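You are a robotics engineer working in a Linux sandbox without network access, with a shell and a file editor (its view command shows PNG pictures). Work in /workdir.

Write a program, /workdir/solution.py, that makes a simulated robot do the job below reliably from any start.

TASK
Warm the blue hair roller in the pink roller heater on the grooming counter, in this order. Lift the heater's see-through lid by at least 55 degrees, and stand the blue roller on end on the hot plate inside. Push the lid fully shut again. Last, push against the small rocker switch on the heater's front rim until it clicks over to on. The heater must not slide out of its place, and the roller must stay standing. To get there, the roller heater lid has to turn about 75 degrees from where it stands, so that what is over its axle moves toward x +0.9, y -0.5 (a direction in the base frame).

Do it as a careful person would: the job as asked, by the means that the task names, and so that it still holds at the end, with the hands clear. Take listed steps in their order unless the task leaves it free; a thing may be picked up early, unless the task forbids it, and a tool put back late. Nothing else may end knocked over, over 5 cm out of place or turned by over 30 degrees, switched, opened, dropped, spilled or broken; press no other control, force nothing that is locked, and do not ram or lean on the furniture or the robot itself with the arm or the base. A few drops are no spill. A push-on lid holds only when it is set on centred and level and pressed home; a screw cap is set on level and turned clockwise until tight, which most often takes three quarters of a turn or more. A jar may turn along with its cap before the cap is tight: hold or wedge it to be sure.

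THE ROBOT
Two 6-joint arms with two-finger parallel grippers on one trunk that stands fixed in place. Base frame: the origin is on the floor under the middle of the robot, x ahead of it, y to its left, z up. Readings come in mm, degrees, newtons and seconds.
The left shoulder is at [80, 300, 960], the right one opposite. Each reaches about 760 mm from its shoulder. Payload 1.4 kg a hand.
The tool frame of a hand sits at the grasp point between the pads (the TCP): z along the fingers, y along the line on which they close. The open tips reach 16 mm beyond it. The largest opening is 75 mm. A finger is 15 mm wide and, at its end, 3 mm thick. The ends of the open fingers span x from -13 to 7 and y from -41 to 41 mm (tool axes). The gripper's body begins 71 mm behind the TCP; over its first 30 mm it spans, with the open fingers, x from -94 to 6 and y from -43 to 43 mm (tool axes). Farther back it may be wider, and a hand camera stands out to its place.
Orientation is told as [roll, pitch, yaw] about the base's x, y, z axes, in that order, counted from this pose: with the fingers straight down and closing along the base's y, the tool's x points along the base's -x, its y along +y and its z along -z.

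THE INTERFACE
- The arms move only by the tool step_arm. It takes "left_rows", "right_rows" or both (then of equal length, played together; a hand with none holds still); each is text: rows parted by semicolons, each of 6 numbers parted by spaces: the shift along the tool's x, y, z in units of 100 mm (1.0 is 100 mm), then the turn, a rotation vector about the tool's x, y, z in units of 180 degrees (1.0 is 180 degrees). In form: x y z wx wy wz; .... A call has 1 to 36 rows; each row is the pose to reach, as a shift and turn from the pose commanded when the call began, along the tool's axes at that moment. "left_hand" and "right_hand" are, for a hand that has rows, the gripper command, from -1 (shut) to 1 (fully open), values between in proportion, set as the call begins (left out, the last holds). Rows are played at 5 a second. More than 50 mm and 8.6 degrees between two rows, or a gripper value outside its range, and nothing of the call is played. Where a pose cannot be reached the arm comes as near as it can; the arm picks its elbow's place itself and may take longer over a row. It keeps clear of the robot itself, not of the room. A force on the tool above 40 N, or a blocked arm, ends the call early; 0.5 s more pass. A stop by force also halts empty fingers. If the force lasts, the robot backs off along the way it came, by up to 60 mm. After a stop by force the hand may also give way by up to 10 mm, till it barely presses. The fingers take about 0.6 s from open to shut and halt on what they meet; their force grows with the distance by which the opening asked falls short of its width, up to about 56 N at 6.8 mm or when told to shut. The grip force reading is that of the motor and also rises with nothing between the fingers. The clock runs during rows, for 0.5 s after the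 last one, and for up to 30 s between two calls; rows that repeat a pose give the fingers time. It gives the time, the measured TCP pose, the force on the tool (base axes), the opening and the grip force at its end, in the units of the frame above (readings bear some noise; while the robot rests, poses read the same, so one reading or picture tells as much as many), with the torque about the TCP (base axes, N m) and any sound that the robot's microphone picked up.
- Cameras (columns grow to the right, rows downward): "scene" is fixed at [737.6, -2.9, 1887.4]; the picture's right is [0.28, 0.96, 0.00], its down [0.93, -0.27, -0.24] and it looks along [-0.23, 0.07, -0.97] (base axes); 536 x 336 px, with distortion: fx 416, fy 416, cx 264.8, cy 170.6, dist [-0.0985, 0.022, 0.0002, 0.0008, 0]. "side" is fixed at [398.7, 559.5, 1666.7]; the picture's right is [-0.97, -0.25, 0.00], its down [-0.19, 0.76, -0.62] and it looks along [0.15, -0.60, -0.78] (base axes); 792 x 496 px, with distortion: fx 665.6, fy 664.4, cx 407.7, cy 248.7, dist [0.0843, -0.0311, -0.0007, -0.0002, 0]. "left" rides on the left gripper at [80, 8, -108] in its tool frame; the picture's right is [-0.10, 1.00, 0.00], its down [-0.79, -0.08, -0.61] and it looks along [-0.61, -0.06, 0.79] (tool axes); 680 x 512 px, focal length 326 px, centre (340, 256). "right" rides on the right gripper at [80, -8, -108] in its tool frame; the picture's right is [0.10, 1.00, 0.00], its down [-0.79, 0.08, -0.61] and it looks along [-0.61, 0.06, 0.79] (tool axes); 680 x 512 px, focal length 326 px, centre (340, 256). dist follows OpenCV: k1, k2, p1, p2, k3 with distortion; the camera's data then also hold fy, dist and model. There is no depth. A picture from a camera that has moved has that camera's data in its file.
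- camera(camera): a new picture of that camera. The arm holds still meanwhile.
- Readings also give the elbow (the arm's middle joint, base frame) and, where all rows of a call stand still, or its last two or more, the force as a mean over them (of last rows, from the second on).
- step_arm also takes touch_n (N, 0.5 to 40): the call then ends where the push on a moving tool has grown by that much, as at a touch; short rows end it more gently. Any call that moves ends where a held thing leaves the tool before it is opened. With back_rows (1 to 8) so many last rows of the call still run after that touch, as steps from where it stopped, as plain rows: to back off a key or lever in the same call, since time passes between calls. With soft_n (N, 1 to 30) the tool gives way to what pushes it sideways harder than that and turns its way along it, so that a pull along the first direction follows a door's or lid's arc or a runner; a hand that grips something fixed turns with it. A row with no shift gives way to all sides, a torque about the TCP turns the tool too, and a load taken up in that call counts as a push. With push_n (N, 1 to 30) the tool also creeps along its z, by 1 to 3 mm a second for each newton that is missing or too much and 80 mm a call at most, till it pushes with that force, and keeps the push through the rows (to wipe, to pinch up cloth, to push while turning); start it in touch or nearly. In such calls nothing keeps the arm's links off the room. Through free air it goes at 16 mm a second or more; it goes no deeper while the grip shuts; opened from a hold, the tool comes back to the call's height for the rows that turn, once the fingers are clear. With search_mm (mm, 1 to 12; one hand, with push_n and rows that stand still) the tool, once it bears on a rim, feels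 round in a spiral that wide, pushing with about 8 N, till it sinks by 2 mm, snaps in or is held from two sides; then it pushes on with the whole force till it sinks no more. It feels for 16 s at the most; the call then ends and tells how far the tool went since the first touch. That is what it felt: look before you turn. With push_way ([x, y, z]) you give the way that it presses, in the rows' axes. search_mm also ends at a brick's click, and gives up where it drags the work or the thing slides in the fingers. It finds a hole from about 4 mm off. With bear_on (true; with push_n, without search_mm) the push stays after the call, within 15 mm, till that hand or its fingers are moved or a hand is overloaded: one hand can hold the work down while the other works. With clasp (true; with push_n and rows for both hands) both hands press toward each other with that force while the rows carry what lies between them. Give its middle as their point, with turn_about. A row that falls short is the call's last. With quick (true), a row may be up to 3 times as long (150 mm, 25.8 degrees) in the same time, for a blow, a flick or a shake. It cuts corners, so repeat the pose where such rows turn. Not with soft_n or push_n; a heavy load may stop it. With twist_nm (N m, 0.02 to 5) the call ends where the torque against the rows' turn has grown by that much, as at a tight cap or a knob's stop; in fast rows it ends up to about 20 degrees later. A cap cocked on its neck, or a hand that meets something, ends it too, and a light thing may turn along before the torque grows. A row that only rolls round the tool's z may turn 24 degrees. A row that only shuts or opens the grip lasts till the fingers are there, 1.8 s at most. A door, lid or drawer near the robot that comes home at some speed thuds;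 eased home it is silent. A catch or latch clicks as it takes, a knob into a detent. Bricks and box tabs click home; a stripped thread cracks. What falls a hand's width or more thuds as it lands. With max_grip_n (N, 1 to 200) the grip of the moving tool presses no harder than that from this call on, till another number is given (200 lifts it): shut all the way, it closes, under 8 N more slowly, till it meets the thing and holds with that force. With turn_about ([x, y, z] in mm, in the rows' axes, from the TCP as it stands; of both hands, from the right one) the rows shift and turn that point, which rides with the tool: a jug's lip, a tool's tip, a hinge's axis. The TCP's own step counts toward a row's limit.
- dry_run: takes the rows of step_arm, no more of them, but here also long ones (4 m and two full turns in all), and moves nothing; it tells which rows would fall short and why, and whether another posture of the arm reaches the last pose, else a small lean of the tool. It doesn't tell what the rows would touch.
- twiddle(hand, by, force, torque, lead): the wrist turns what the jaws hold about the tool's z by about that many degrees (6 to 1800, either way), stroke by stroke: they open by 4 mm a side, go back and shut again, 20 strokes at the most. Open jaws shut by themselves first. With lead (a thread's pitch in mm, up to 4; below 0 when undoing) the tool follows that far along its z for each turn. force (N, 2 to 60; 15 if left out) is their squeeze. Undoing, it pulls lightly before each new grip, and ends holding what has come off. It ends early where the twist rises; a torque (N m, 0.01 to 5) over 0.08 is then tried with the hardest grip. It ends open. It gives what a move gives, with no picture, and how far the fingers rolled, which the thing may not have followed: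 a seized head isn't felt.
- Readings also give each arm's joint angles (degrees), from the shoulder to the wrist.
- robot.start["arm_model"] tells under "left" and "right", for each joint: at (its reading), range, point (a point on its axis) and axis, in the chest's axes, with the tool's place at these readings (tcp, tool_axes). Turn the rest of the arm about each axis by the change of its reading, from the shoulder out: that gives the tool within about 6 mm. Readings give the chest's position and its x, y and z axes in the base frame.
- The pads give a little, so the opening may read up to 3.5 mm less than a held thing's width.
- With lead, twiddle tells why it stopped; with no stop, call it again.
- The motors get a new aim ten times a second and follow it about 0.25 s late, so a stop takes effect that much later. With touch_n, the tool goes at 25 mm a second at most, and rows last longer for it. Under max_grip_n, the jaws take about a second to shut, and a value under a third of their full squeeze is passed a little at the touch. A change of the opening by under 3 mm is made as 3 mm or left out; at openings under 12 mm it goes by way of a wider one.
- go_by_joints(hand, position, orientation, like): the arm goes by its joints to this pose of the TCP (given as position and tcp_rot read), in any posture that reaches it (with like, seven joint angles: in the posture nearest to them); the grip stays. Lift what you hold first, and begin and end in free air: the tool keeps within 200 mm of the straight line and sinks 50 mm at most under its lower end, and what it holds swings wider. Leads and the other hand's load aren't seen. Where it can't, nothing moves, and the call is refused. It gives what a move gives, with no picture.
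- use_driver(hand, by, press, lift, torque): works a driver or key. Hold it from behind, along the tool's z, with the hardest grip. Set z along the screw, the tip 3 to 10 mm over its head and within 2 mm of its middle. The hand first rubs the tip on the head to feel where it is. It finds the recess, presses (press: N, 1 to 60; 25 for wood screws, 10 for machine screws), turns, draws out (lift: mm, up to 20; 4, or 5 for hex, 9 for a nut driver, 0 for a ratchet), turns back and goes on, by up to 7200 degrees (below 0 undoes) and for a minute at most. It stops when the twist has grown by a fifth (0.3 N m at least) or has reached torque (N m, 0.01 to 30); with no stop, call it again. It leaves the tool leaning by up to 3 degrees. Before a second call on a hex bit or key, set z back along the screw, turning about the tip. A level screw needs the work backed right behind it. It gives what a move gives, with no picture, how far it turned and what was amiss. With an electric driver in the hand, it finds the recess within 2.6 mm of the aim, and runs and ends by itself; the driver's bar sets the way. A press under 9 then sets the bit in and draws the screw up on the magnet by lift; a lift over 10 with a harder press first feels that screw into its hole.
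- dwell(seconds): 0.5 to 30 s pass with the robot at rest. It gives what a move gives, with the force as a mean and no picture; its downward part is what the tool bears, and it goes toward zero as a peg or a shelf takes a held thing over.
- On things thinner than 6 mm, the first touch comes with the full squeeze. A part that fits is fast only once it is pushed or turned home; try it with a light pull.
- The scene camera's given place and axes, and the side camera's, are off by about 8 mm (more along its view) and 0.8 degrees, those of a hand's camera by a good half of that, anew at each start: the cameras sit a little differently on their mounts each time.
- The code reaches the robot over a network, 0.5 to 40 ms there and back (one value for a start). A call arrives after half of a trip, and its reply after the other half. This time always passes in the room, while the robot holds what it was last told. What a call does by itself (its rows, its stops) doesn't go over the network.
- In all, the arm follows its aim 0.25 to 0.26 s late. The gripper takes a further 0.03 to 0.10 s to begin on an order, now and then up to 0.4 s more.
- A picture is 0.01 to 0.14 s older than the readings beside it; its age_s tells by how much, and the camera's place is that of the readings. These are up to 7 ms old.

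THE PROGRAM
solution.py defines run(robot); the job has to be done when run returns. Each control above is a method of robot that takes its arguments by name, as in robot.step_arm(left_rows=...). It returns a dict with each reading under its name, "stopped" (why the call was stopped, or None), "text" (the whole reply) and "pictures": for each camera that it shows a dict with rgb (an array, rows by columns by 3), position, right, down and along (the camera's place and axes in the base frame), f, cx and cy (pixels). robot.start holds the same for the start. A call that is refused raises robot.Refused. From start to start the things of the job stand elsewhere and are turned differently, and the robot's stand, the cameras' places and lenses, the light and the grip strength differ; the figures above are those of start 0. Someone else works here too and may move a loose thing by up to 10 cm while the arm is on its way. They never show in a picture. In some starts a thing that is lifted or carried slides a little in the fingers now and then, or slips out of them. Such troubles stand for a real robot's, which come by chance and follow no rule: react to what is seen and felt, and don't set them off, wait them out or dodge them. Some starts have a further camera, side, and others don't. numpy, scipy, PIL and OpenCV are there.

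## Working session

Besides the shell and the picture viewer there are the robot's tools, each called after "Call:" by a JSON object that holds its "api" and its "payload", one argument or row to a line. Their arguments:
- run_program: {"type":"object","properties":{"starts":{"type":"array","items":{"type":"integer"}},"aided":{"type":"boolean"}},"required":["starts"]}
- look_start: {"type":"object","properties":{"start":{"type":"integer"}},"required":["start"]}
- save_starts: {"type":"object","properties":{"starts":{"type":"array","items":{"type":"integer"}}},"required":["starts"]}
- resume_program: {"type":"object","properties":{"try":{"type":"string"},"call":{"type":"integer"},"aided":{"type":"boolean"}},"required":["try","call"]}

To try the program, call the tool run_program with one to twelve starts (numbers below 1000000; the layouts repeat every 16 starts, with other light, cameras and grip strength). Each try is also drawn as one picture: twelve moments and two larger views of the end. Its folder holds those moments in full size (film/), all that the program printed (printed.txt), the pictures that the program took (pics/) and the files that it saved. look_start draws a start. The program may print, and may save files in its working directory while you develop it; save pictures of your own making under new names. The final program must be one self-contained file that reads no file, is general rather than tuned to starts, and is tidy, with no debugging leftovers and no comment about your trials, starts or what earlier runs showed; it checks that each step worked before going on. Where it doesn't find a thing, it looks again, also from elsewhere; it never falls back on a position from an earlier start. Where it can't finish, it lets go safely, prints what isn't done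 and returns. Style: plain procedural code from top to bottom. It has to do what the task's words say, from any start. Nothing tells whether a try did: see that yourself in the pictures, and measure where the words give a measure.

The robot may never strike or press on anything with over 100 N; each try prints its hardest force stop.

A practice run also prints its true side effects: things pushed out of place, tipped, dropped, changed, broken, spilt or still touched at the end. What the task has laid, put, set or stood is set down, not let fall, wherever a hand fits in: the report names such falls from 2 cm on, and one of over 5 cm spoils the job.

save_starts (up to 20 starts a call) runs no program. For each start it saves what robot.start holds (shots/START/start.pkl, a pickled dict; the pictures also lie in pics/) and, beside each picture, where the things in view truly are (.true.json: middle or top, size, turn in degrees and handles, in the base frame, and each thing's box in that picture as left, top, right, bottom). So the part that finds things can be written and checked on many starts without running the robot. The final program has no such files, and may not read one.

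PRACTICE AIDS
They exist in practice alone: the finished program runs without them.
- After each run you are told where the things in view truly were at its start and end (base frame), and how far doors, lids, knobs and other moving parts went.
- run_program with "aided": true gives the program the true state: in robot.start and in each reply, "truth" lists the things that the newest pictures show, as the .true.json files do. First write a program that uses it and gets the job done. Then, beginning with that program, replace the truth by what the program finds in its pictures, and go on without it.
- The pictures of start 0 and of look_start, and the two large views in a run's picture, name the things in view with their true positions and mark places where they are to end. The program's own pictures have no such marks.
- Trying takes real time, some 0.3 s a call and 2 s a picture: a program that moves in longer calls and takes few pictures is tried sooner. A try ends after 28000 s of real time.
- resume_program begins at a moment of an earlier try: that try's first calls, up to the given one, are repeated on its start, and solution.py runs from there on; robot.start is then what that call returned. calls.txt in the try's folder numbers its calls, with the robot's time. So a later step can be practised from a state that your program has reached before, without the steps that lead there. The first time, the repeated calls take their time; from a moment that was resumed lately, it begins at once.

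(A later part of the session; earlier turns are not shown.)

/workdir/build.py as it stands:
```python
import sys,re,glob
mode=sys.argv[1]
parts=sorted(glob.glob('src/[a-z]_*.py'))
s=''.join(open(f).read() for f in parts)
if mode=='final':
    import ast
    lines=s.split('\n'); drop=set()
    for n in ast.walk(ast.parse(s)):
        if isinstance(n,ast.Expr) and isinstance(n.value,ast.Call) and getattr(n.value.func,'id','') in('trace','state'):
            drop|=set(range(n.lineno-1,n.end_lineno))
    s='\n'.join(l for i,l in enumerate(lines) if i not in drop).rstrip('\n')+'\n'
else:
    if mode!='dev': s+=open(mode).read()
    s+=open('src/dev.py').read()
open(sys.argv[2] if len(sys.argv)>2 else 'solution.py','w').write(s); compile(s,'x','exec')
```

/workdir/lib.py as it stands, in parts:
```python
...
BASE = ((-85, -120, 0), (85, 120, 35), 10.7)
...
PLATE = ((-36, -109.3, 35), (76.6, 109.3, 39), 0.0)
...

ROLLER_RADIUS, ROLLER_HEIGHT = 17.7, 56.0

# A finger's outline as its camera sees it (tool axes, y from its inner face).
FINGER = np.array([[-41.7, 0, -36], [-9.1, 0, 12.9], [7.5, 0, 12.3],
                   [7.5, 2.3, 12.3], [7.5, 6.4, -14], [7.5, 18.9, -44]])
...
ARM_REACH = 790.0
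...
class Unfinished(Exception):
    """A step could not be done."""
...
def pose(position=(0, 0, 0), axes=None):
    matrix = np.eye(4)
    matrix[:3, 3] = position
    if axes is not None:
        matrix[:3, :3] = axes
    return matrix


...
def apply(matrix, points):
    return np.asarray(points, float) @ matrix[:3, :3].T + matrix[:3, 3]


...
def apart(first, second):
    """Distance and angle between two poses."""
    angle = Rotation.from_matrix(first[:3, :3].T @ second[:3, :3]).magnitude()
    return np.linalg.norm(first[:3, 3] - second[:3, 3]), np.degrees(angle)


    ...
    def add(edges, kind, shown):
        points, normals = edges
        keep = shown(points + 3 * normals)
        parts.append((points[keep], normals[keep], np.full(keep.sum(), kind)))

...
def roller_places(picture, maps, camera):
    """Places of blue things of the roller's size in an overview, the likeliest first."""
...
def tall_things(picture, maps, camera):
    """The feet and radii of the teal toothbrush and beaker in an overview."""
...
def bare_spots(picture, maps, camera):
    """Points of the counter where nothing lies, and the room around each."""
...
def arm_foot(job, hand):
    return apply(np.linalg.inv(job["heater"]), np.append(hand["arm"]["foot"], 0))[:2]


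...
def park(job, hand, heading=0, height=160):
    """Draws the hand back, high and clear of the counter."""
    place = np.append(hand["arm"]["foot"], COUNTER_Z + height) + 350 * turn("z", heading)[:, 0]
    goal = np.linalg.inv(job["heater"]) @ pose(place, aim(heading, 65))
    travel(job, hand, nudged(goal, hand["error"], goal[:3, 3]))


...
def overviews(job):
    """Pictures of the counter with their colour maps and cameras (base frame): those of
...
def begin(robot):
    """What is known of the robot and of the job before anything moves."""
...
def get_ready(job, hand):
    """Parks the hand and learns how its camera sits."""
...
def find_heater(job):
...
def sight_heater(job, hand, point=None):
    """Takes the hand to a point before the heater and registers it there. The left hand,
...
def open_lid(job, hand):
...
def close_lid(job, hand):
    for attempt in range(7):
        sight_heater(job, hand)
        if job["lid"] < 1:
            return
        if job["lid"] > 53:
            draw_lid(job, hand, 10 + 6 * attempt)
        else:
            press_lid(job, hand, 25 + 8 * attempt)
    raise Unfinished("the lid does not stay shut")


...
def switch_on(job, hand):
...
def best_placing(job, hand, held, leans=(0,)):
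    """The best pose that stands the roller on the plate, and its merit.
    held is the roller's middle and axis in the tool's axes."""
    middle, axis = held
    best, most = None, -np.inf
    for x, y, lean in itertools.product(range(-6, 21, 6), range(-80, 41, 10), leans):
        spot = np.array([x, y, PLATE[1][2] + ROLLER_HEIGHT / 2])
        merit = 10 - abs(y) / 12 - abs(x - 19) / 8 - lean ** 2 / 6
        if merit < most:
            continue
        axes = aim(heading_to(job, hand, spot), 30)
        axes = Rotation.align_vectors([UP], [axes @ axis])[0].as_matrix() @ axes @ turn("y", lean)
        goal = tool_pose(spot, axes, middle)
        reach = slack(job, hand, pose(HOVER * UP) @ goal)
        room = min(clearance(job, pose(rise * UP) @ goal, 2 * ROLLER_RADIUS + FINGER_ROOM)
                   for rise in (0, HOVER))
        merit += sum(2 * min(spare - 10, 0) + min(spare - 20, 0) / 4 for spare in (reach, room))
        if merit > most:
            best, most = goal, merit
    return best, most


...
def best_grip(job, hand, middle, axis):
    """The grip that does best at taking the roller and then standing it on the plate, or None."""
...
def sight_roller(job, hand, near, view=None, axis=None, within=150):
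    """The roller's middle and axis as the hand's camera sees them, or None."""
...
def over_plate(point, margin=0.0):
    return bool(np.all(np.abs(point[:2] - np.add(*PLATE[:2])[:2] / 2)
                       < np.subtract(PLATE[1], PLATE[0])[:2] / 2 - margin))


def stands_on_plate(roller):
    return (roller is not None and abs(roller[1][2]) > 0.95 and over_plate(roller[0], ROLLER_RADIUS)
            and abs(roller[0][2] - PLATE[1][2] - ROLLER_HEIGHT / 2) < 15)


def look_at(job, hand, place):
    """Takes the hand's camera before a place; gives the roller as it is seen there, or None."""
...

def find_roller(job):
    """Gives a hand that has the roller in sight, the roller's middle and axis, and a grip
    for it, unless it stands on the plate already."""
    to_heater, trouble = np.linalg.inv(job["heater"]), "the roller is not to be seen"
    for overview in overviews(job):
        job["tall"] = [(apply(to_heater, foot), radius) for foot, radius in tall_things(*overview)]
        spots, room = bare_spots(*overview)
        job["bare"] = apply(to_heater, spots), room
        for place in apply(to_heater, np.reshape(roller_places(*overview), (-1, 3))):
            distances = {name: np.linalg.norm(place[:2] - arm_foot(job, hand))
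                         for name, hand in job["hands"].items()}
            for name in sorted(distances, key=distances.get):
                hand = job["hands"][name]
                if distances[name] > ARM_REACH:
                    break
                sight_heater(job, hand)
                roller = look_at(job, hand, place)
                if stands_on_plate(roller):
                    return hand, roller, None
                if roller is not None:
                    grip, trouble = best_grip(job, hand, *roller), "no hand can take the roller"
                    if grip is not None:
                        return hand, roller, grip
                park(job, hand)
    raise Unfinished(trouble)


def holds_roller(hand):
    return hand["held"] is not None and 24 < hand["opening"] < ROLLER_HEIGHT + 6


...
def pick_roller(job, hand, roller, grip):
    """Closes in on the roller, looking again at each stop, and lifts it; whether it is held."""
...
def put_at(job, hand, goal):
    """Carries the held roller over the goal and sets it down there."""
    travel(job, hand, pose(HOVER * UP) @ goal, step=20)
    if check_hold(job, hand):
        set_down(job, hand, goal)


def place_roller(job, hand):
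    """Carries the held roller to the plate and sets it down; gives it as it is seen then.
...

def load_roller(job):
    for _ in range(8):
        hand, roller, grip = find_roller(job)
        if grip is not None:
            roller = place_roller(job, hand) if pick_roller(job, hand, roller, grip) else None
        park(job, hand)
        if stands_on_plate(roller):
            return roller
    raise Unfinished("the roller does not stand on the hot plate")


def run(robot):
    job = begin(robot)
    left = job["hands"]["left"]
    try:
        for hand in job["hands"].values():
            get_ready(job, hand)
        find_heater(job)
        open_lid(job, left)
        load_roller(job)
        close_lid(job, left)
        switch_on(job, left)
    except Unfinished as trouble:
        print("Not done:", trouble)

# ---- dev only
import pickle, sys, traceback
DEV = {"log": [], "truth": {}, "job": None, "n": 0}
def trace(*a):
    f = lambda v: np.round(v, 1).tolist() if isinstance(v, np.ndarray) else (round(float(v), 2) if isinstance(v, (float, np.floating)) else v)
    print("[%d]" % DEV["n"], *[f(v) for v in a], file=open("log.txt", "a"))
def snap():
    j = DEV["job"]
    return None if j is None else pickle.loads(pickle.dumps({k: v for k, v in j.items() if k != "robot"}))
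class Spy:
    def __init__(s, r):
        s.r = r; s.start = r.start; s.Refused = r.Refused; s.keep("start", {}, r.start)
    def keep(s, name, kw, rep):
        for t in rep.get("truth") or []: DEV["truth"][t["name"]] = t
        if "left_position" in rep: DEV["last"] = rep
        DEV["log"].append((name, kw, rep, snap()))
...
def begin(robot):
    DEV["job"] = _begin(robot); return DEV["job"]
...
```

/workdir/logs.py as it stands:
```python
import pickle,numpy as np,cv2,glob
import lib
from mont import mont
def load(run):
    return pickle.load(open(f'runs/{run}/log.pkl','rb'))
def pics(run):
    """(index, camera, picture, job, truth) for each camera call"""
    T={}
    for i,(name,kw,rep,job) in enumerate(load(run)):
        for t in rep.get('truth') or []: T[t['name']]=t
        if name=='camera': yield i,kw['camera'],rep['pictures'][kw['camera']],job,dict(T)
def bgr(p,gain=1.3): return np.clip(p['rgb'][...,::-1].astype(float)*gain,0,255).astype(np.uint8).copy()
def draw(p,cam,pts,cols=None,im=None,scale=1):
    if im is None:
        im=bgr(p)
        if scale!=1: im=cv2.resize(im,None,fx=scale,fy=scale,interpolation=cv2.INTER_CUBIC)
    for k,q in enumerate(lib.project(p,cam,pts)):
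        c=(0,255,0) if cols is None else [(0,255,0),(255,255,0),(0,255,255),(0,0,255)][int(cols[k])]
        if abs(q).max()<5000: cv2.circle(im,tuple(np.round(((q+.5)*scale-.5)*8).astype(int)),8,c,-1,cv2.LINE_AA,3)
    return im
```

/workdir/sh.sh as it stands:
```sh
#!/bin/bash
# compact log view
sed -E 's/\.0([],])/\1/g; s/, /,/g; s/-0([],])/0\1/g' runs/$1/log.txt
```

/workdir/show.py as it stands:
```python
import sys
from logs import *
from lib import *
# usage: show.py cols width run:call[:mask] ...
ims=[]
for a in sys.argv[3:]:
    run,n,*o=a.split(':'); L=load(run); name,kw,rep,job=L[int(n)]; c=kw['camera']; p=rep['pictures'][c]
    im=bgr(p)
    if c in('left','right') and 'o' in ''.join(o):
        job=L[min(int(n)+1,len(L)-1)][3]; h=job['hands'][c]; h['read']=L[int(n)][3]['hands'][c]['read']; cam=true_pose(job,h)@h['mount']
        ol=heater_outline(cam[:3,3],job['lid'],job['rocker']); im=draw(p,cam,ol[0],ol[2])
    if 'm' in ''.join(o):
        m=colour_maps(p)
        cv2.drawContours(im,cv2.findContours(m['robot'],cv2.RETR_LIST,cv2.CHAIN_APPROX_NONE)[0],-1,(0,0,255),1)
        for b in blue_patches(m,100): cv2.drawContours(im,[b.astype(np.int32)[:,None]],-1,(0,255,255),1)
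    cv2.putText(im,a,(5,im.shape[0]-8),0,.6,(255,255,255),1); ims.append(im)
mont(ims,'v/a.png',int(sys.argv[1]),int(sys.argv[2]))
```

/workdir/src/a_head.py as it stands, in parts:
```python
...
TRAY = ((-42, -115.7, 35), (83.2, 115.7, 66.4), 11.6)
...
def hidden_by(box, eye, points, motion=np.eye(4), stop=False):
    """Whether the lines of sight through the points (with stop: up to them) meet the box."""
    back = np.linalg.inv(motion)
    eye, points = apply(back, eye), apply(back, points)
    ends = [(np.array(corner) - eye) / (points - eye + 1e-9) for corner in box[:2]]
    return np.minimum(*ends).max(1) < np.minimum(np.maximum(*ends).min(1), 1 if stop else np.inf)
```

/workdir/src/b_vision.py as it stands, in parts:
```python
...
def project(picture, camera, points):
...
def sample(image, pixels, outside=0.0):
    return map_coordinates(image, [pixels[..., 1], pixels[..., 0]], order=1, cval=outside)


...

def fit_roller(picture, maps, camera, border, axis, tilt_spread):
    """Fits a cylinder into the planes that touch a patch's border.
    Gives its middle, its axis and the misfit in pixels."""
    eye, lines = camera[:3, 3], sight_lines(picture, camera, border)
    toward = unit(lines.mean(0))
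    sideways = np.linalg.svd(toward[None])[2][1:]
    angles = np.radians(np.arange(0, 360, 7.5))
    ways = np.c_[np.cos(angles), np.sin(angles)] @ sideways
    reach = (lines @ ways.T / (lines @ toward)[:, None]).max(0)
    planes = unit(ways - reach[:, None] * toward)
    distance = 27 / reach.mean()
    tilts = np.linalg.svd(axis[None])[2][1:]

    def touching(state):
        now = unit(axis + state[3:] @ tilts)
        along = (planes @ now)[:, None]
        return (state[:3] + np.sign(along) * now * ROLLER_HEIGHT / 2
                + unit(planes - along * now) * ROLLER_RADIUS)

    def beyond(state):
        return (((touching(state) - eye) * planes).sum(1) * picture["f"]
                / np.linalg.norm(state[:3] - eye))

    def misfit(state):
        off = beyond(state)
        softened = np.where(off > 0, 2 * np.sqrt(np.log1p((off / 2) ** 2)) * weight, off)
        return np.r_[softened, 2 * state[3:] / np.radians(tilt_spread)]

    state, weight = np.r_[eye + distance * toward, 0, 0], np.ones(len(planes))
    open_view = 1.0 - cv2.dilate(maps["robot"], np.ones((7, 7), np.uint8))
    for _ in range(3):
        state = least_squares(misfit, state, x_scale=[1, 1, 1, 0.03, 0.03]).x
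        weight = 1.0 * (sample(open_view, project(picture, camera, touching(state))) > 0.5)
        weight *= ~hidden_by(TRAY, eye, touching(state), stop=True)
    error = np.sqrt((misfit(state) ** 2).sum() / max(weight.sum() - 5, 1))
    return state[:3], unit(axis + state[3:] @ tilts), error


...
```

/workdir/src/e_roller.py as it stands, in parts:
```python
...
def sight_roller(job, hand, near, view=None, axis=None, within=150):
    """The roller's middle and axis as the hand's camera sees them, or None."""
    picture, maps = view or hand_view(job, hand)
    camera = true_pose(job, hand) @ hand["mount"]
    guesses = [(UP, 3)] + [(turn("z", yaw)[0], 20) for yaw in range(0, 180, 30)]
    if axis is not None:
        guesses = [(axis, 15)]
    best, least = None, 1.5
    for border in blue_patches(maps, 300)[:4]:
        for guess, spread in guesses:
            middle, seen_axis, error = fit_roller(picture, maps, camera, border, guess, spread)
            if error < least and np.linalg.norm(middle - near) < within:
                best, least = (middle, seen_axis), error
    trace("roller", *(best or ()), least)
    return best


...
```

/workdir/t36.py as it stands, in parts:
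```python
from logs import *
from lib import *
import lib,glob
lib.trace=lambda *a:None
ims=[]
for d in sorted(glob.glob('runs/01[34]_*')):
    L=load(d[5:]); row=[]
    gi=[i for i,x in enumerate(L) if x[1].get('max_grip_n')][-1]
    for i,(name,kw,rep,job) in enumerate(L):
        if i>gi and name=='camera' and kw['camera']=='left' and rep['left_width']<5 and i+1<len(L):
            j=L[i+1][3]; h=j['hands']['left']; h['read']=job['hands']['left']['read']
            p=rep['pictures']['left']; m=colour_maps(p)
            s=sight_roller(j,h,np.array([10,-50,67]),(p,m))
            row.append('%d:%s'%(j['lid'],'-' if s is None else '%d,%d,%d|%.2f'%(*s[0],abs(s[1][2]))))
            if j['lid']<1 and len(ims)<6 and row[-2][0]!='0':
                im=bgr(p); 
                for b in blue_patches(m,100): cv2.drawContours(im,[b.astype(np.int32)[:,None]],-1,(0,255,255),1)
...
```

View /workdir/v/a.png

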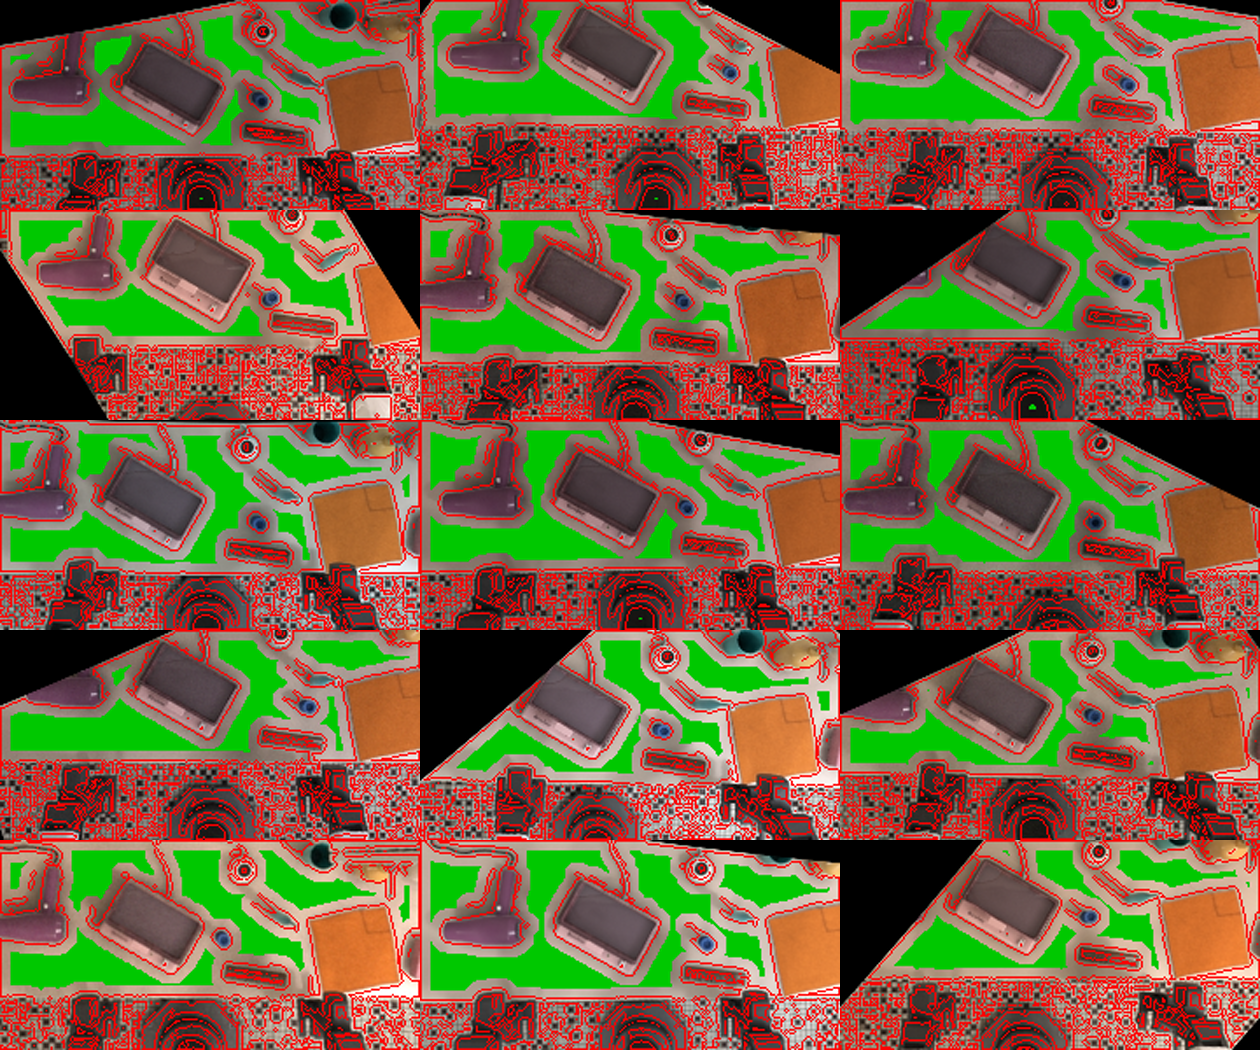

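```bash
cd /workdir && sed -i "s/ and rep\['left_width'\]<5//" t36.py && python3 t36.py
```

```text
013_start10 73:10,-78,66|1.00 38:11,-78,66|1.00 0:17,-78,61|1.00 0:- 0:-
013_start11 75:1,-35,69|1.00 38:9,-36,66|1.00 0:15,-37,64|1.00 0:14,-35,65|1.00 0:17,-45,77|0.00
013_start12 73:6,-65,68|1.00 39:13,-66,66|1.00 0:25,-67,60|1.00 0:37,-66,76|0.15 0:-19,-70,91|0.02
013_start13 74:15,-75,65|1.00 34:4,-73,68|1.00 0:18,-74,62|1.00 0:0,-75,68|1.00 0:122,-65,63|0.13
013_start14 79:20,-76,67|1.00 38:22,-77,66|1.00 0:33,-78,61|1.00 0:- 0:-
013_start15 75:17,-77,66|1.00 38:11,-76,67|1.00 0:7,-75,68|1.00 0:- 0:-
013_start16 76:15,-76,67|1.00 43:15,-76,67|1.00 0:24,-78,62|1.00 0:147,-63,47|1.00 0:-
013_start17 75:19,-57,67|1.00 39:20,-56,66|1.00 0:24,-57,65|1.00 0:38,-60,77|0.08 0:46,-55,76|0.02
014_start18 74:13,-75,66|1.00 37:11,-74,67|1.00 0:18,-76,64|1.00 0:121,-64,57|0.26 0:-
014_start19 75:5,-45,68|1.00 42:15,-46,65|1.00 0:16,-46,63|1.00 0:19,-43,64|1.00 0:10,-55,75|0.10
014_start20 75:6,-58,67|1.00 38:9,-58,66|1.00 0:22,-60,60|1.00 0:17,-60,75|0.20 0:-70,-79,96|0.06
014_start22 75:4,-74,67|1.00 35:6,-75,66|1.00 0:13,-74,62|1.00 0:150,-57,44|0.00 0:-
014_start23 75:14,-66,68|1.00 34:18,-67,67|1.00 0:25,-68,63|1.00 0:58,-73,65|0.33 0:-
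014_start24 74:13,-79,66|1.00 39:13,-79,66|1.00 0:22,-78,61|1.00 0:- 0:-
014_start25 75:0,-75,67|1.00 37:4,-76,65|1.00 0:5,-76,65|1.00 0:-3,-75,73|1.00 0:-
014_start28 74:6,-66,68|1.00 38:3,-65,68|1.00 0:34,-70,60|1.00 0:2,-70,69|1.00 0:-
```

```bash
cd /workdir && python3 - <<'E'
def sub(path,old,new,count=1):
    s=open(path).read(); assert old in s,(path,old[:60]); open(path,'w').write(s.replace(old,new,count))
p='src/e_roller.py'
s=open(p).read()
a=s.index('def find_roller('); b=s.index('def holds_roller(')
s=s[:a]+'''def find_roller(job):
    """Gives a hand that has the roller in sight, the roller's middle and axis, and a grip
    for it; None if no hand sees it and can take it."""
    for overview in overviews(job):
        to_heater, seen = np.linalg.inv(job["heater"]), False
        job["tall"] = [(apply(to_heater, foot), radius) for foot, radius in tall_things(*overview)]
        spots, room = bare_spots(*overview)
        job["bare"] = apply(to_heater, spots), room
        for place in apply(to_heater, np.reshape(roller_places(*overview), (-1, 3))):
            for name in ("left", "right") if place[1] > BASE[0][1] else ("right", "left"):
                hand = job["hands"][name]
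                if np.linalg.norm(place[:2] - arm_foot(job, hand)) > ARM_REACH:
                    continue
                sight_heater(job, hand)
                roller = look_at(job, hand, place)
                if roller is not None:
                    grip, seen = best_grip(job, hand, *roller), True
                    if grip is not None:
                        return hand, roller, grip
                park(job, hand)
        if seen:
            break
    return None


'''+s[b:]
a=s.index('def load_roller(')
s=s[:a]+'''def load_roller(job):
    """Only the right hand reaches the roller where it stands and only the left one the
    middle of the plate, so it takes both in turn; and more turns if the roller is lost."""
    for _ in range(10):
        found = find_roller(job)
        if found is not None:
            hand, roller, grip = found
            roller = place_roller(job, hand) if pick_roller(job, hand, roller, grip) else None
            centred = stands_on_plate(roller) and (hand["name"] == "left"
                                                   or apart(pose(roller[0]), pose(PLATE_MIDDLE))[0] < 25)
            park(job, hand)
            if not centred:
                continue
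        left = job["hands"]["left"]
        if stands_on_plate(sight_roller(job, left, PLATE_MIDDLE, sight_heater(job, left))):
            return
        park(job, left)
    raise Unfinished("no hand gets the roller to stand on the hot plate")


# ---------------------------------------------------------------- the job

def let_go(job):
    """Puts back what a hand still holds, and takes both hands away."""
    for hand in job["hands"].values():
        try:
            if holds_roller(hand):
                put_at(job, hand, hand["taken_at"])
            park(job, hand)
        except job["robot"].Refused as refusal:
            print("The", hand["name"], "hand could not be taken away:", refusal)


def run(robot):
    job = begin(robot)
    left = job["hands"]["left"]
    steps = ["open the lid", "stand the roller on the hot plate", "shut the lid", "switch on"]
    done = 0
    try:
        for hand in job["hands"].values():
            get_ready(job, hand)
        find_heater(job)
        for _ in range(2):
            done = 0
            open_lid(job, left)
            done = 1
            load_roller(job)
            done = 2
            through_lid = sight_roller(job, left, PLATE_MIDDLE, close_lid(job, left))
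            if through_lid is None or abs(through_lid[1][2]) > 0.7:
                break
        done = 3
        switch_on(job, left)
    except (Unfinished, robot.Refused) as trouble:
        let_go(job)
        print("Not done: %s (%s)." % (", ".join(steps[done:]), trouble))
'''
s=s.replace('''    return bool(np.all(np.abs(point[:2] - np.add(*PLATE[:2])[:2] / 2)
                       < np.subtract(PLATE[1], PLATE[0])[:2] / 2 - margin))''','''    return np.all(np.abs(point - PLATE_MIDDLE)[:2] < (PLATE[1] - PLATE_MIDDLE)[:2] - margin)''')
s=s.replace("over_plate(roller[0], ROLLER_RADIUS)\n            and abs(roller[0][2] - PLATE[1][2] - ROLLER_HEIGHT / 2) < 15)","over_plate(roller[0])\n            and abs(roller[0][2] - PLATE_MIDDLE[2]) < 15)")
s=s.replace("np.array([x, y, PLATE[1][2] + ROLLER_HEIGHT / 2])","np.array([x, y, PLATE_MIDDLE[2]])")
s=s.replace("apart(pose(roller[0]), pose(PLATE_MIDDLE))[0] < 25","np.linalg.norm(roller[0] - PLATE_MIDDLE) < 25")
open(p,'w').write(s)
sub('src/a_head.py','ROLLER_RADIUS, ROLLER_HEIGHT = 17.7, 56.0\n','''ROLLER_RADIUS, ROLLER_HEIGHT = 17.7, 56.0
# Where the roller's middle is when it stands in the middle of the plate.
PLATE_MIDDLE = np.array([20.3, 0.0, PLATE[1][2] + ROLLER_HEIGHT / 2])
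''')
sub('src/d_lid.py','''    for attempt in range(7):
        sight_heater(job, hand)
        if job["lid"] < 1:
            return
''','''    """Gives the view in which the lid is seen shut."""
    for attempt in range(8):
        view = sight_heater(job, hand)
        if job["lid"] < 1 + attempt // 4:
            return view
''')
E
python3 build.py dev lib.py; python3 build.py dev
```

```text
(no output)
```

Call:
{"api": "run_program", "payload": {
  "starts": [26,27,29,30]
}}

```text
start 26: the program ran to its end; ended at 279 s after 206 calls; force stops 0; side effects: none; picture: runs/018_start26/film.png
truly, at the start (base frame, mm): roller heater lid middle [683.0, 148.0, 950.0], turned to -0.0 degrees (shut 0.0, open 95.0); blue hair roller middle [613.0, -133.0, 878.0], turned 106.0 degrees; roller heater hot plate top [684.0, 148.0, 889.0], turned -120.0 degrees; roller heater switch middle [569.0, 116.0, 889.0], turned to -12.0 degrees (shut -12.0, open 12.0); comb middle [524.0, -140.0, 852.0], turned -98.0 degrees; orange flannel middle [595.0, -421.0, 853.0], its own corners [[464.0, -334.0, 853.0], [506.0, -548.0, 853.0], [722.0, -506.0, 853.0], [680.0, -292.0, 853.0]], 100% lying open; roller heater middle [667.0, 158.0, 882.0], turned -120.0 degrees; electric toothbrush middle [694.0, -200.0, 958.0], turned -90.0 degrees; hair dryer middle [727.0, 490.0, 889.0], turned -90.0 degrees; hair dryer switch middle [724.0, 442.0, 904.0], slid to 0.0 (shut 0.0, open 20.0); pink bath sponge middle [574.0, -620.0, 870.0]; grooming counter top drawer middle [640.0, 0.0, 709.0], slid to 0.0 (shut 0.0, open 336.0)
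truly, at the end (base frame, mm): roller heater lid middle [752.0, 108.0, 989.0], turned to 74.6 degrees (shut 0.0, open 95.0); blue hair roller middle [635.0, 88.0, 917.0], turned 123.0 degrees; roller heater hot plate top [684.0, 148.0, 889.0], turned -120.0 degrees; roller heater switch middle [569.0, 116.0, 889.0], turned to -12.0 degrees (shut -12.0, open 12.0); comb middle [524.0, -140.0, 852.0], turned -98.0 degrees; orange flannel middle [595.0, -421.0, 853.0], its own corners [[464.0, -334.0, 853.0], [506.0, -548.0, 853.0], [722.0, -506.0, 853.0], [680.0, -292.0, 853.0]], 100% lying open; electric toothbrush middle [694.0, -200.0, 958.0], turned -90.0 degrees; roller heater middle [667.0, 158.0, 882.0], turned -120.0 degrees; hair dryer middle [727.0, 490.0, 889.0], turned -90.0 degrees; hair dryer switch middle [724.0, 442.0, 904.0], slid to 0.0 (shut 0.0, open 20.0); pink bath sponge middle [574.0, -620.0, 870.0]; hand soap pump head middle [821.0, -450.0, 1004.0], slid to -0.0 (shut 0.0, open 16.0)
truly, parts that move: roller heater lid turns from 0 (shut) to 95 (open) degrees: -0 at the start, -0 to 74.9 on the way, 74.6 at the end; roller heater switch turns from -12 (shut) to 12 (open) degrees: -12 at the start, -12 to -12 on the way, -12 at the end; hair dryer switch slides from 0 (shut) to 20 (open) mm: 0 at the start, 0 to 0 on the way, 0 at the end; grooming counter top drawer slides from 0 (shut) to 336 (open) mm: 0 at the start, 0 to 0 on the way, 0 at the end; hand soap pump head slides from 0 (shut) to 16 (open) mm: -0 at the start, -0 to -0 on the way, -0 at the end; counter power point second switch turns from -12 (shut) to 12 (open) degrees: 12 at the start, 12 to 12 on the way, 12 at the end; counter power point third switch turns from -12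 (shut) to 12 (open) degrees: 12 at the start, 12 to 12 on the way, 12 at the end; counter power point first switch turns from -12 (shut) to 12 (open) degrees: 12 at the start, 12 to 12 on the way, 12 at the end
Not done: stand the roller on the hot plate, shut the lid, switch on (no hand gets the roller to stand on the hot plate).

start 27: the program ran to its end; ended at 210 s after 148 calls; force stops 0; side effects: none; picture: runs/018_start27/film.png
truly, at the start (base frame, mm): roller heater lid middle [683.0, 48.0, 950.0], turned to -0.0 degrees (shut 0.0, open 95.0); blue hair roller middle [640.0, -160.0, 878.0], turned 167.0 degrees; roller heater hot plate top [684.0, 48.0, 889.0], turned -120.0 degrees; roller heater switch middle [569.0, 16.0, 889.0], turned to -12.0 degrees (shut -12.0, open 12.0); comb middle [524.0, -240.0, 852.0], turned -98.0 degrees; hair dryer middle [727.0, 390.0, 889.0], turned -90.0 degrees; electric toothbrush middle [694.0, -300.0, 958.0], turned -90.0 degrees; orange flannel middle [595.0, -521.0, 853.0], its own corners [[464.0, -434.0, 853.0], [506.0, -648.0, 853.0], [722.0, -606.0, 853.0], [680.0, -392.0, 853.0]], 100% lying open; hair dryer switch middle [724.0, 342.0, 904.0], slid to 0.0 (shut 0.0, open 20.0); grooming counter top drawer middle [640.0, -100.0, 709.0], slid to 0.0 (shut 0.0, open 336.0); roller heater middle [667.0, 58.0, 882.0], turned -120.0 degrees; toothbrush charger middle [824.0, -200.0, 871.0], turned -90.0 degrees; grooming counter left door middle [485.0, 364.0, 458.0], turned to 0.0 degrees (shut 0.0, open 100.0)
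truly, at the end (base frame, mm): roller heater lid middle [683.0, 48.0, 950.0], turned to -0.0 degrees (shut 0.0, open 95.0); blue hair roller middle [684.0, 47.0, 917.0], turned -175.0 degrees; roller heater hot plate top [684.0, 48.0, 889.0], turned -120.0 degrees; roller heater switch middle [568.0, 17.0, 889.0], turned to 12.0 degrees (shut -12.0, open 12.0); comb middle [524.0, -240.0, 852.0], turned -98.0 degrees; hair dryer middle [727.0, 390.0, 889.0], turned -90.0 degrees; electric toothbrush middle [694.0, -300.0, 958.0], turned -90.0 degrees; orange flannel middle [595.0, -521.0, 853.0], its own corners [[464.0, -434.0, 853.0], [506.0, -648.0, 853.0], [722.0, -606.0, 853.0], [680.0, -392.0, 853.0]], 100% lying open; hair dryer switch middle [724.0, 342.0, 904.0], slid to 0.0 (shut 0.0, open 20.0); roller heater middle [667.0, 58.0, 882.0], turned -120.0 degrees; grooming counter top drawer middle [640.0, -100.0, 709.0], slid to 0.0 (shut 0.0, open 336.0)
truly, parts that move: roller heater lid turns from 0 (shut) to 95 (open) degrees: -0 at the start, -0 to 73.6 on the way, -0 at the end; roller heater switch turns from -12 (shut) to 12 (open) degrees: -12 at the start, -12 to 12 on the way, 12 at the end; hair dryer switch slides from 0 (shut) to 20 (open) mm: 0 at the start, 0 to 0 on the way, 0 at the end; grooming counter top drawer slides from 0 (shut) to 336 (open) mm: 0 at the start, 0 to 0 on the way, 0 at the end; grooming counter left door turns from 0 (shut) to 100 (open) degrees: 0 at the start, 0 to 0 on the way, 0 at the end; counter power point second switch turns from -12 (shut) to 12 (open) degrees: 12 at the start, 12 to 12 on the way, 12 at the end; counter power point third switch turns from -12 (shut) to 12 (open) degrees: 12 at the start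, 12 to 12 on the way, 12 at the end; counter power point first switch turns from -12 (shut) to 12 (open) degrees: 12 at the start, 12 to 12 on the way, 12 at the end

start 29: the program ran to its end; ended at 233 s after 153 calls; force stops 0; side effects: none; picture: runs/018_start29/film.png
truly, at the start (base frame, mm): roller heater lid middle [733.0, 48.0, 950.0], turned to -0.0 degrees (shut 0.0, open 95.0); blue hair roller middle [672.0, -276.0, 878.0], turned 118.0 degrees; roller heater hot plate top [734.0, 48.0, 889.0], turned -120.0 degrees; roller heater switch middle [619.0, 16.0, 889.0], turned to -12.0 degrees (shut -12.0, open 12.0); comb middle [574.0, -240.0, 852.0], turned -98.0 degrees; orange flannel middle [645.0, -521.0, 853.0], its own corners [[514.0, -434.0, 853.0], [556.0, -648.0, 853.0], [772.0, -606.0, 853.0], [730.0, -392.0, 853.0]], 100% lying open; hair dryer middle [777.0, 390.0, 889.0], turned -90.0 degrees; electric toothbrush middle [744.0, -300.0, 958.0], turned -90.0 degrees; grooming counter top drawer middle [690.0, -100.0, 709.0], slid to 0.0 (shut 0.0, open 336.0); roller heater middle [717.0, 58.0, 882.0], turned -120.0 degrees
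truly, at the end (base frame, mm): roller heater lid middle [803.0, 8.0, 989.0], turned to 75.0 degrees (shut 0.0, open 95.0); blue hair roller middle [684.0, -11.0, 917.0], turned 138.0 degrees; roller heater hot plate top [734.0, 48.0, 889.0], turned -120.0 degrees; roller heater switch middle [619.0, 16.0, 889.0], turned to -12.0 degrees (shut -12.0, open 12.0); comb middle [574.0, -240.0, 852.0], turned -98.0 degrees; hair dryer middle [777.0, 390.0, 889.0], turned -90.0 degrees; electric toothbrush middle [744.0, -300.0, 958.0], turned -90.0 degrees; orange flannel middle [645.0, -521.0, 853.0], its own corners [[514.0, -434.0, 853.0], [556.0, -648.0, 853.0], [772.0, -606.0, 853.0], [730.0, -392.0, 853.0]], 100% lying open; roller heater middle [717.0, 57.0, 882.0], turned -120.0 degrees
truly, parts that move: roller heater lid turns from 0 (shut) to 95 (open) degrees: -0 at the start, -0 to 75 on the way, 75 at the end; roller heater switch turns from -12 (shut) to 12 (open) degrees: -12 at the start, -12 to -12 on the way, -12 at the end; grooming counter top drawer slides from 0 (shut) to 336 (open) mm: 0 at the start, 0 to 0 on the way, 0 at the end; counter power point second switch turns from -12 (shut) to 12 (open) degrees: 12 at the start, 12 to 12 on the way, 12 at the end; counter power point third switch turns from -12 (shut) to 12 (open) degrees: 12 at the start, 12 to 12 on the way, 12 at the end; counter power point fourth switch turns from -12 (shut) to 12 (open) degrees: -12 at the start, -12 to -12 on the way, -12 at the end; hand soap pump head slides from 0 (shut) to 16 (open) mm: -0 at the start, -0 to -0 on the way, -0 at the end; hair dryer switch slides from 0 (shut) to 20 (open) mm: 0 at the start, 0 to 0 on the way, 0 at the end
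Not done: stand the roller on the hot plate, shut the lid, switch on (no hand gets the roller to stand on the hot plate).

start 30: the program ran to its end; ended at 257 s after 182 calls; force stops 0; side effects: none; picture: runs/018_start30/film.png
truly, at the start (base frame, mm): roller heater lid middle [683.0, 148.0, 950.0], turned to -0.0 degrees (shut 0.0, open 95.0); blue hair roller middle [619.0, -90.0, 878.0], turned -136.0 degrees; roller heater hot plate top [684.0, 148.0, 889.0], turned -120.0 degrees; roller heater switch middle [569.0, 116.0, 889.0], turned to -12.0 degrees (shut -12.0, open 12.0); comb middle [524.0, -140.0, 852.0], turned -98.0 degrees; orange flannel middle [595.0, -421.0, 853.0], its own corners [[464.0, -334.0, 853.0], [506.0, -548.0, 853.0], [722.0, -506.0, 853.0], [680.0, -292.0, 853.0]], 100% lying open; roller heater middle [667.0, 158.0, 882.0], turned -120.0 degrees; electric toothbrush middle [694.0, -200.0, 958.0], turned -90.0 degrees; hair dryer middle [727.0, 490.0, 889.0], turned -90.0 degrees; pink bath sponge middle [574.0, -620.0, 870.0]; grooming counter top drawer middle [640.0, 0.0, 709.0], slid to 0.0 (shut 0.0, open 336.0)
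truly, at the end (base frame, mm): roller heater lid middle [751.0, 109.0, 989.0], turned to 73.6 degrees (shut 0.0, open 95.0); blue hair roller middle [628.0, 88.0, 917.0], turned -91.0 degrees; roller heater hot plate top [684.0, 148.0, 889.0], turned -120.0 degrees; roller heater switch middle [569.0, 116.0, 889.0], turned to -12.0 degrees (shut -12.0, open 12.0); comb middle [524.0, -140.0, 852.0], turned -98.0 degrees; orange flannel middle [595.0, -421.0, 853.0], its own corners [[464.0, -334.0, 853.0], [506.0, -548.0, 853.0], [722.0, -506.0, 853.0], [680.0, -292.0, 853.0]], 100% lying open; electric toothbrush middle [694.0, -200.0, 958.0], turned -90.0 degrees; roller heater middle [667.0, 157.0, 882.0], turned -120.0 degrees; hair dryer middle [727.0, 490.0, 889.0], turned -90.0 degrees; pink bath sponge middle [574.0, -620.0, 870.0]; hand soap pump head middle [821.0, -450.0, 1004.0], slid to -0.0 (shut 0.0, open 16.0)
truly, parts that move: roller heater lid turns from 0 (shut) to 95 (open) degrees: -0 at the start, -0 to 73.6 on the way, 73.6 at the end; roller heater switch turns from -12 (shut) to 12 (open) degrees: -12 at the start, -12 to -12 on the way, -12 at the end; grooming counter top drawer slides from 0 (shut) to 336 (open) mm: 0 at the start, 0 to 0 on the way, 0 at the end; hand soap pump head slides from 0 (shut) to 16 (open) mm: -0 at the start, -0 to -0 on the way, -0 at the end; counter power point fourth switch turns from -12 (shut) to 12 (open) degrees: -12 at the start, -12 to -12 on the way, -12 at the end; hair dryer switch slides from 0 (shut) to 20 (open) mm: 0 at the start, 0 to 0 on the way, 0 at the end; counter power point third switch turns from -12 (shut) to 12 (open) degrees: 12 at the start, 12 to 12 on the way, 12 at the end
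Not done: stand the roller on the hot plate, shut the lid, switch on (no hand gets the roller to stand on the hot plate).
```

```bash
cd /workdir && cat > brief.sh <<'E'
#!/bin/bash
./sh.sh $1 | grep -v "\] rocker\|\] blue\|lower\| lift \| draw \| down [0-9]\| home\| press " | sed -E 's/ F \[[^]]*\]//; s/ t [0-9.]+ / /; s/doubt[^]]*\]//; s/\[7[345][.0-9]*,-12,/[/' | cut -c1-125
E
chmod +x brief.sh; ./sm.py 018 | cut -c1-520; ./brief.sh 018_start26 | sed -n '/left standing/,$p' | head -24;  ./brief.sh 018_start29 | sed -n '/placing/,$p' | head -30
```

```text
018_start26 5:L0.0 31:L75.5 35:L75.5 37:gri-9.77 47:grip35.1 49:pla-4.4 57:released 60:left standing 64:L75.0 66:gri3.88 75:noroller 80:L75.0 82:gri3.88 91:noroller 96:L75.0 98:gri3.88 107:noroller 112:L75.0 114:gri3.88 123:noroller 128:L75.0 130:gri3.88 139:noroller 144:L75.0 146:gri3.88 155:noroller 160:L75.0 162:gri3.88 170:noroller 175:L74.5 177:gri3.88 186:noroller 191:L75.0 193:gri3.88 202:noroller
018_start27 5:L0.0 32:L73.5 36:L73.5 38:gri-3.22 48:grip33.5 50:pla0.4 52:reg(132,0.57) 60:released 63:left standing 67:L73.5 69:gri8.27 79:grip33.5 81:pla8.53 83:reg(69,0.50) 89:released 92:reg(76,0.63) 92:left standing 95:L73.5 97:L74.0 111:L39.5 128:L0.0 130:L0.0 144:click 147:L0.0on
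018_start29 5:L0.0 32:L75.5 36:L75.5 38:gri-4.69 41:noroller 46:L75.5 48:gri-4.98 58:grip33.0 60:pla-0.07 67:released 70:left standing 74:L75.5 76:gri3.36 79:noroller 84:L75.5 86:gri2.59 89:noroller 94:L75.5 96:gri2.3 99:noroller 104:L75.5 106:gri2.29 109:noroller 114:L75.0 116:gri2.27 119:noroller 124:L75.5 126:gri3.15 129:noroller 134:L75.5 136:gri3.11 139:noroller 144:L75.5 146:gri2.46 149:noroller
018_start30 5:L0.0 32:L74.0 36:L74.0 38:gri-12.33 41:noroller 46:L74.0 48:gri-11.78 60:grip35.0 62:pla-2.28 69:released 72:left standing 76:L74.0 78:gri3.88 87:noroller 92:L74.0 94:gri3.45 99:noroller 104:L74.0 106:gri3.88 115:noroller 120:L74.0 122:gri3.16 127:noroller 132:L74.0 134:gri3.88 142:noroller 147:L74.0 149:gri3.27 154:noroller 159:L73.5 161:gri3.37 166:noroller 171:L74.0 173:gri3.4 178:noroller
[60] left standing tcp [-19,-132.6,151.1] lag [2.4,2.3,-5.6] w 53.1 
[60] roller [8.8,-76.9,68.1] [0,0,1] 0.29
[64] register left [-1.6,2.8,0.2] [-0.2,0,0.2]  238 0.93
[64] lid 75.0 rocker 12 tcp [-154.2,5.7,155.8] lag [-2.7,3,0.6] w 0.0 
[66] roller [6.7,-79.5,69.2] [0,0,1] 0.13
[66] grip 3.88 9 -6.0 False [16.2,0,12.9] [-0.9,0,-0.4] [0.9,0.1,-0.4]
[69] roller [8.4,-80.8,74] [0,0,1] 0.41
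[69] approach tcp [-54.1,-89.9,115.9] lag [2.2,0.5,-5.1] w 59.8 
[72] roller [7.7,-81.7,73.1] [0,0,1] 0.28
[72] approach tcp [-20.1,-85.1,107] lag [-2.2,0.7,3.5] w 59.8 
[75] roller 1.5
[75] approach tcp [2,-81.7,92.1] lag [-2.2,1.2,3.3] w 59.8 
[80] register left [0.4,-0.7,0.1] [0.1,0.2,0]  245 0.95
[80] lid 75.0 rocker 12 tcp [-153.2,-0.3,156.1] lag [-3.6,0.4,0.9] w 0.0 
[82] roller [6.2,-80.4,69.8] [0,0,1] 0.4
[82] grip 3.88 10 -6.0 False [16,0,13.2] [-0.9,0,-0.5] [0.9,0.1,-0.4]
[85] roller [9.6,-81.1,74.3] [0,0,1] 0.36
[85] approach tcp [-55.8,-90.3,118.7] lag [1,0.7,-3.9] w 59.7 
[88] roller [9.7,-81.7,73.7] [0,0,1] 0.35
[88] approach tcp [-20.2,-85.3,105.2] lag [-2.6,1.5,2.5] w 59.7 
[91] roller 1.5
[91] approach tcp [4.3,-82.3,93.4] lag [-2.2,1,3.8] w 59.7 
[96] register left [-0.4,0.9,0] [0,0,0]  239 0.92
[96] lid 75.0 rocker 12 tcp [-153.8,0.5,155] lag [-3.5,-0.4,0.1] w 0.0 
[60] placing -0.07 [9.8,-72.4,87.9] [0.5,0.7,-0.4]
[62] register right [1.6,0.9,-3.4] [-0.4,0.3,-0.1]  132 0.61
[62] roller [-46.2,-153,112.2] [0,0,1] 0.4
[62] held [21.2,-0.2,13.7] [-0.9,0,-0.5]
[62] carry tcp [-45.9,-152.1,137.4] lag [0.1,1.2,-14.1] w 32.8 
[64] register right [1.8,0.3,-0.5] [-0.4,-0.1,-0.5]  100 0.75
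[64] roller [13.2,-70.4,109.4] [-0.1,-0.1,1] 0.37
[64] held [21.3,0.1,13.6] [-0.9,0,-0.5]
[66] down tcp [5.4,-81,93.7] lag [1,1.7,-2.4] w 32.8 
[67] released tcp [5.2,-81.6,93.3] lag [0.9,1.2,-2.8] w 50.8 
[70] register right [-1,0.7,-0.1] [0.3,0,0.5]  103 0.68
[70] left standing tcp [-30.8,-129.8,160.1] lag [0.6,1,-6.4] w 50.8 
[70] roller [-1.5,-93,72.4] [0,0,1] 0.21
[74] register left [-0.8,3.4,0.6] [-0.1,0.1,0.1]  256 0.93
[74] lid 75.5 rocker 12 tcp [-154.4,6.6,156.9] lag [-3.6,3.1,1.3] w 0.0 
[76] roller [6,-78.7,70.8] [0,0,1] 0.17
[76] grip 3.36 1 -4.67 False [12.9,0,10.5] [-0.9,0,-0.4] [0.9,0,-0.4]
[79] roller 1.5
[79] approach tcp [-58.3,-81.7,107.3] lag [0.4,1.6,-11.7] w 59.0 
[84] register left [0,0.5,-0.2] [-0.1,0,-0.1]  247 0.95
[84] lid 75.5 rocker 12 tcp [-151.6,4.4,157.1] lag [-1.6,3.9,2.3] w 0.0 
[86] roller [4.3,-77.9,70.6] [0,0,1] 0.22
[86] grip 2.59 1 -5.17 False [12.8,0,10.6] [-0.9,0,-0.4] [0.9,0,-0.4]
[89] roller 1.5
[89] approach tcp [-59.8,-81,107.8] lag [0.7,1.8,-7.7] w 59.0 
[94] register left [0.1,-0.9,0.1] [0.2,0,0.2]  254 0.93
[94] lid 75.5 rocker 12 tcp [-154.6,0.4,159.3] lag [-4.7,1.3,4.3] w 0.0 
[96] roller [6.9,-78.3,70.3] [0,0,1] 0.22
[96] grip 2.3 3 -6.0 False [16.5,0,12.1] [-0.9,0,-0.4] [0.9,0,-0.4]
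[99] roller 1.5
```

```bash
cd /workdir && python3 show.py 3 440 018_start26:72:m 018_start26:75:m 018_start29:79:m 018_start29:41:m 018_start30:41:m 018_start29:70:m
```

```text
(no output)
```

View /workdir/v/a.png

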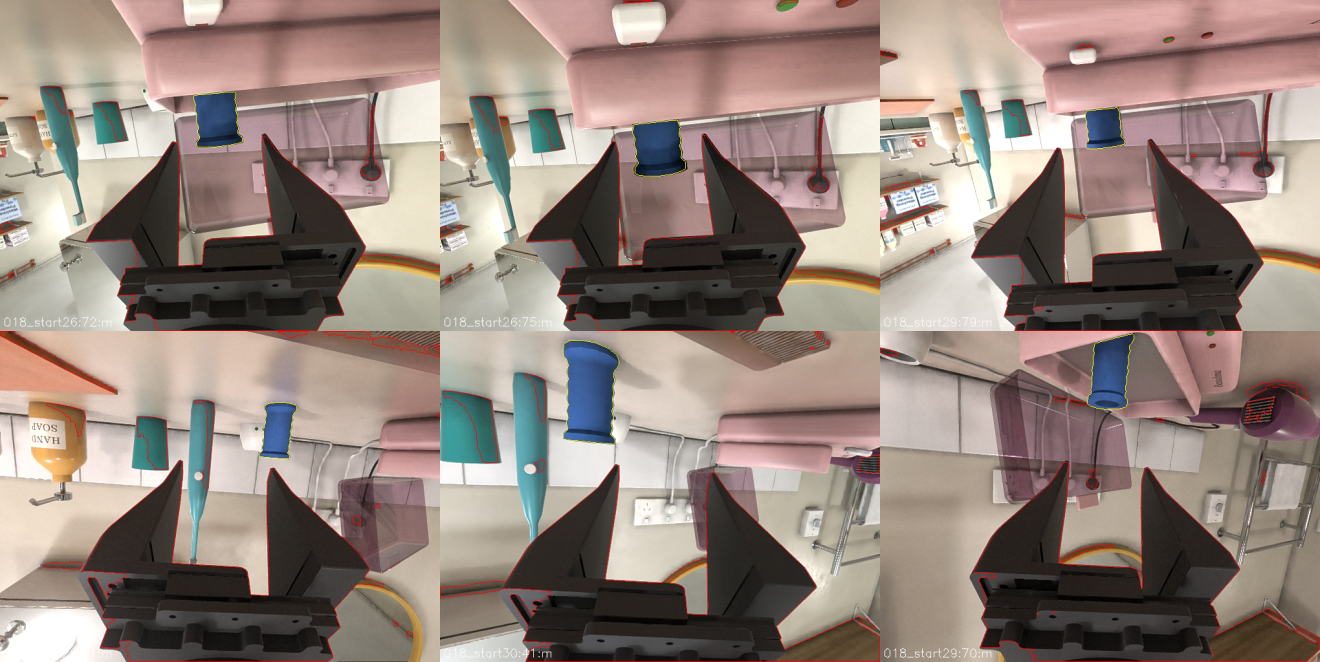

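```bash
cd /workdir && python3 - <<'E'
def sub(path,old,new,count=1):
    s=open(path).read(); assert old in s,(path,old[:60]); open(path,'w').write(s.replace(old,new,count))
p='src/b_vision.py'
sub(p,'''def fit_roller(picture, maps, camera, border, axis, tilt_spread):
    """Fits a cylinder into the planes that touch a patch's border.
    Gives its middle, its axis and the misfit in pixels."""''','''def fit_roller(picture, maps, camera, border, near, axis, tilt_spread):
    """Fits a cylinder into the planes that touch a patch's border; it may reach beyond them
    where the fingers or the tray hide it. Gives its middle, its axis and the misfit in pixels."""''')
sub(p,'''    distance = 27 / reach.mean()
''','')
sub(p,'''    state, weight = np.r_[eye + distance * toward, 0, 0], np.ones(len(planes))
''','''    state = np.r_[eye + min(np.linalg.norm(near - eye), 27 / reach.mean()) * toward, 0, 0]
''')
sub(p,'''        state = least_squares(misfit, state, x_scale=[1, 1, 1, 0.03, 0.03]).x
        weight = 1.0 * (sample(open_view, project(picture, camera, touching(state))) > 0.5)
        weight *= ~hidden_by(TRAY, eye, touching(state), stop=True)
''','''        weight = ((sample(open_view, project(picture, camera, touching(state))) > 0.5)
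                  & ~hidden_by(TRAY, eye, touching(state), stop=True))
        state = least_squares(misfit, state, x_scale=[1, 1, 1, 0.03, 0.03]).x
''')
E
grep -n "def hidden_by" -A8 src/a_head.py; python3 - <<'E'
import re
s=open('/workdir/src/e_roller.py').read()
s=s.replace("fit_roller(picture, maps, camera, border, guess, spread)","fit_roller(picture, maps, camera, border, near, guess, spread)")
open('/workdir/src/e_roller.py','w').write(s)
E
```

```text
126:def hidden_by(box, eye, points, motion=np.eye(4), stop=False):
127-    """Whether the lines of sight through the points (with stop: up to them) meet the box."""
128-    back = np.linalg.inv(motion)
129-    eye, points = apply(back, eye), apply(back, points)
130-    ends = [(np.array(corner) - eye) / (points - eye + 1e-9) for corner in box[:2]]
131-    return np.minimum(*ends).max(1) < np.minimum(np.maximum(*ends).min(1), 1 if stop else np.inf)
132-
```

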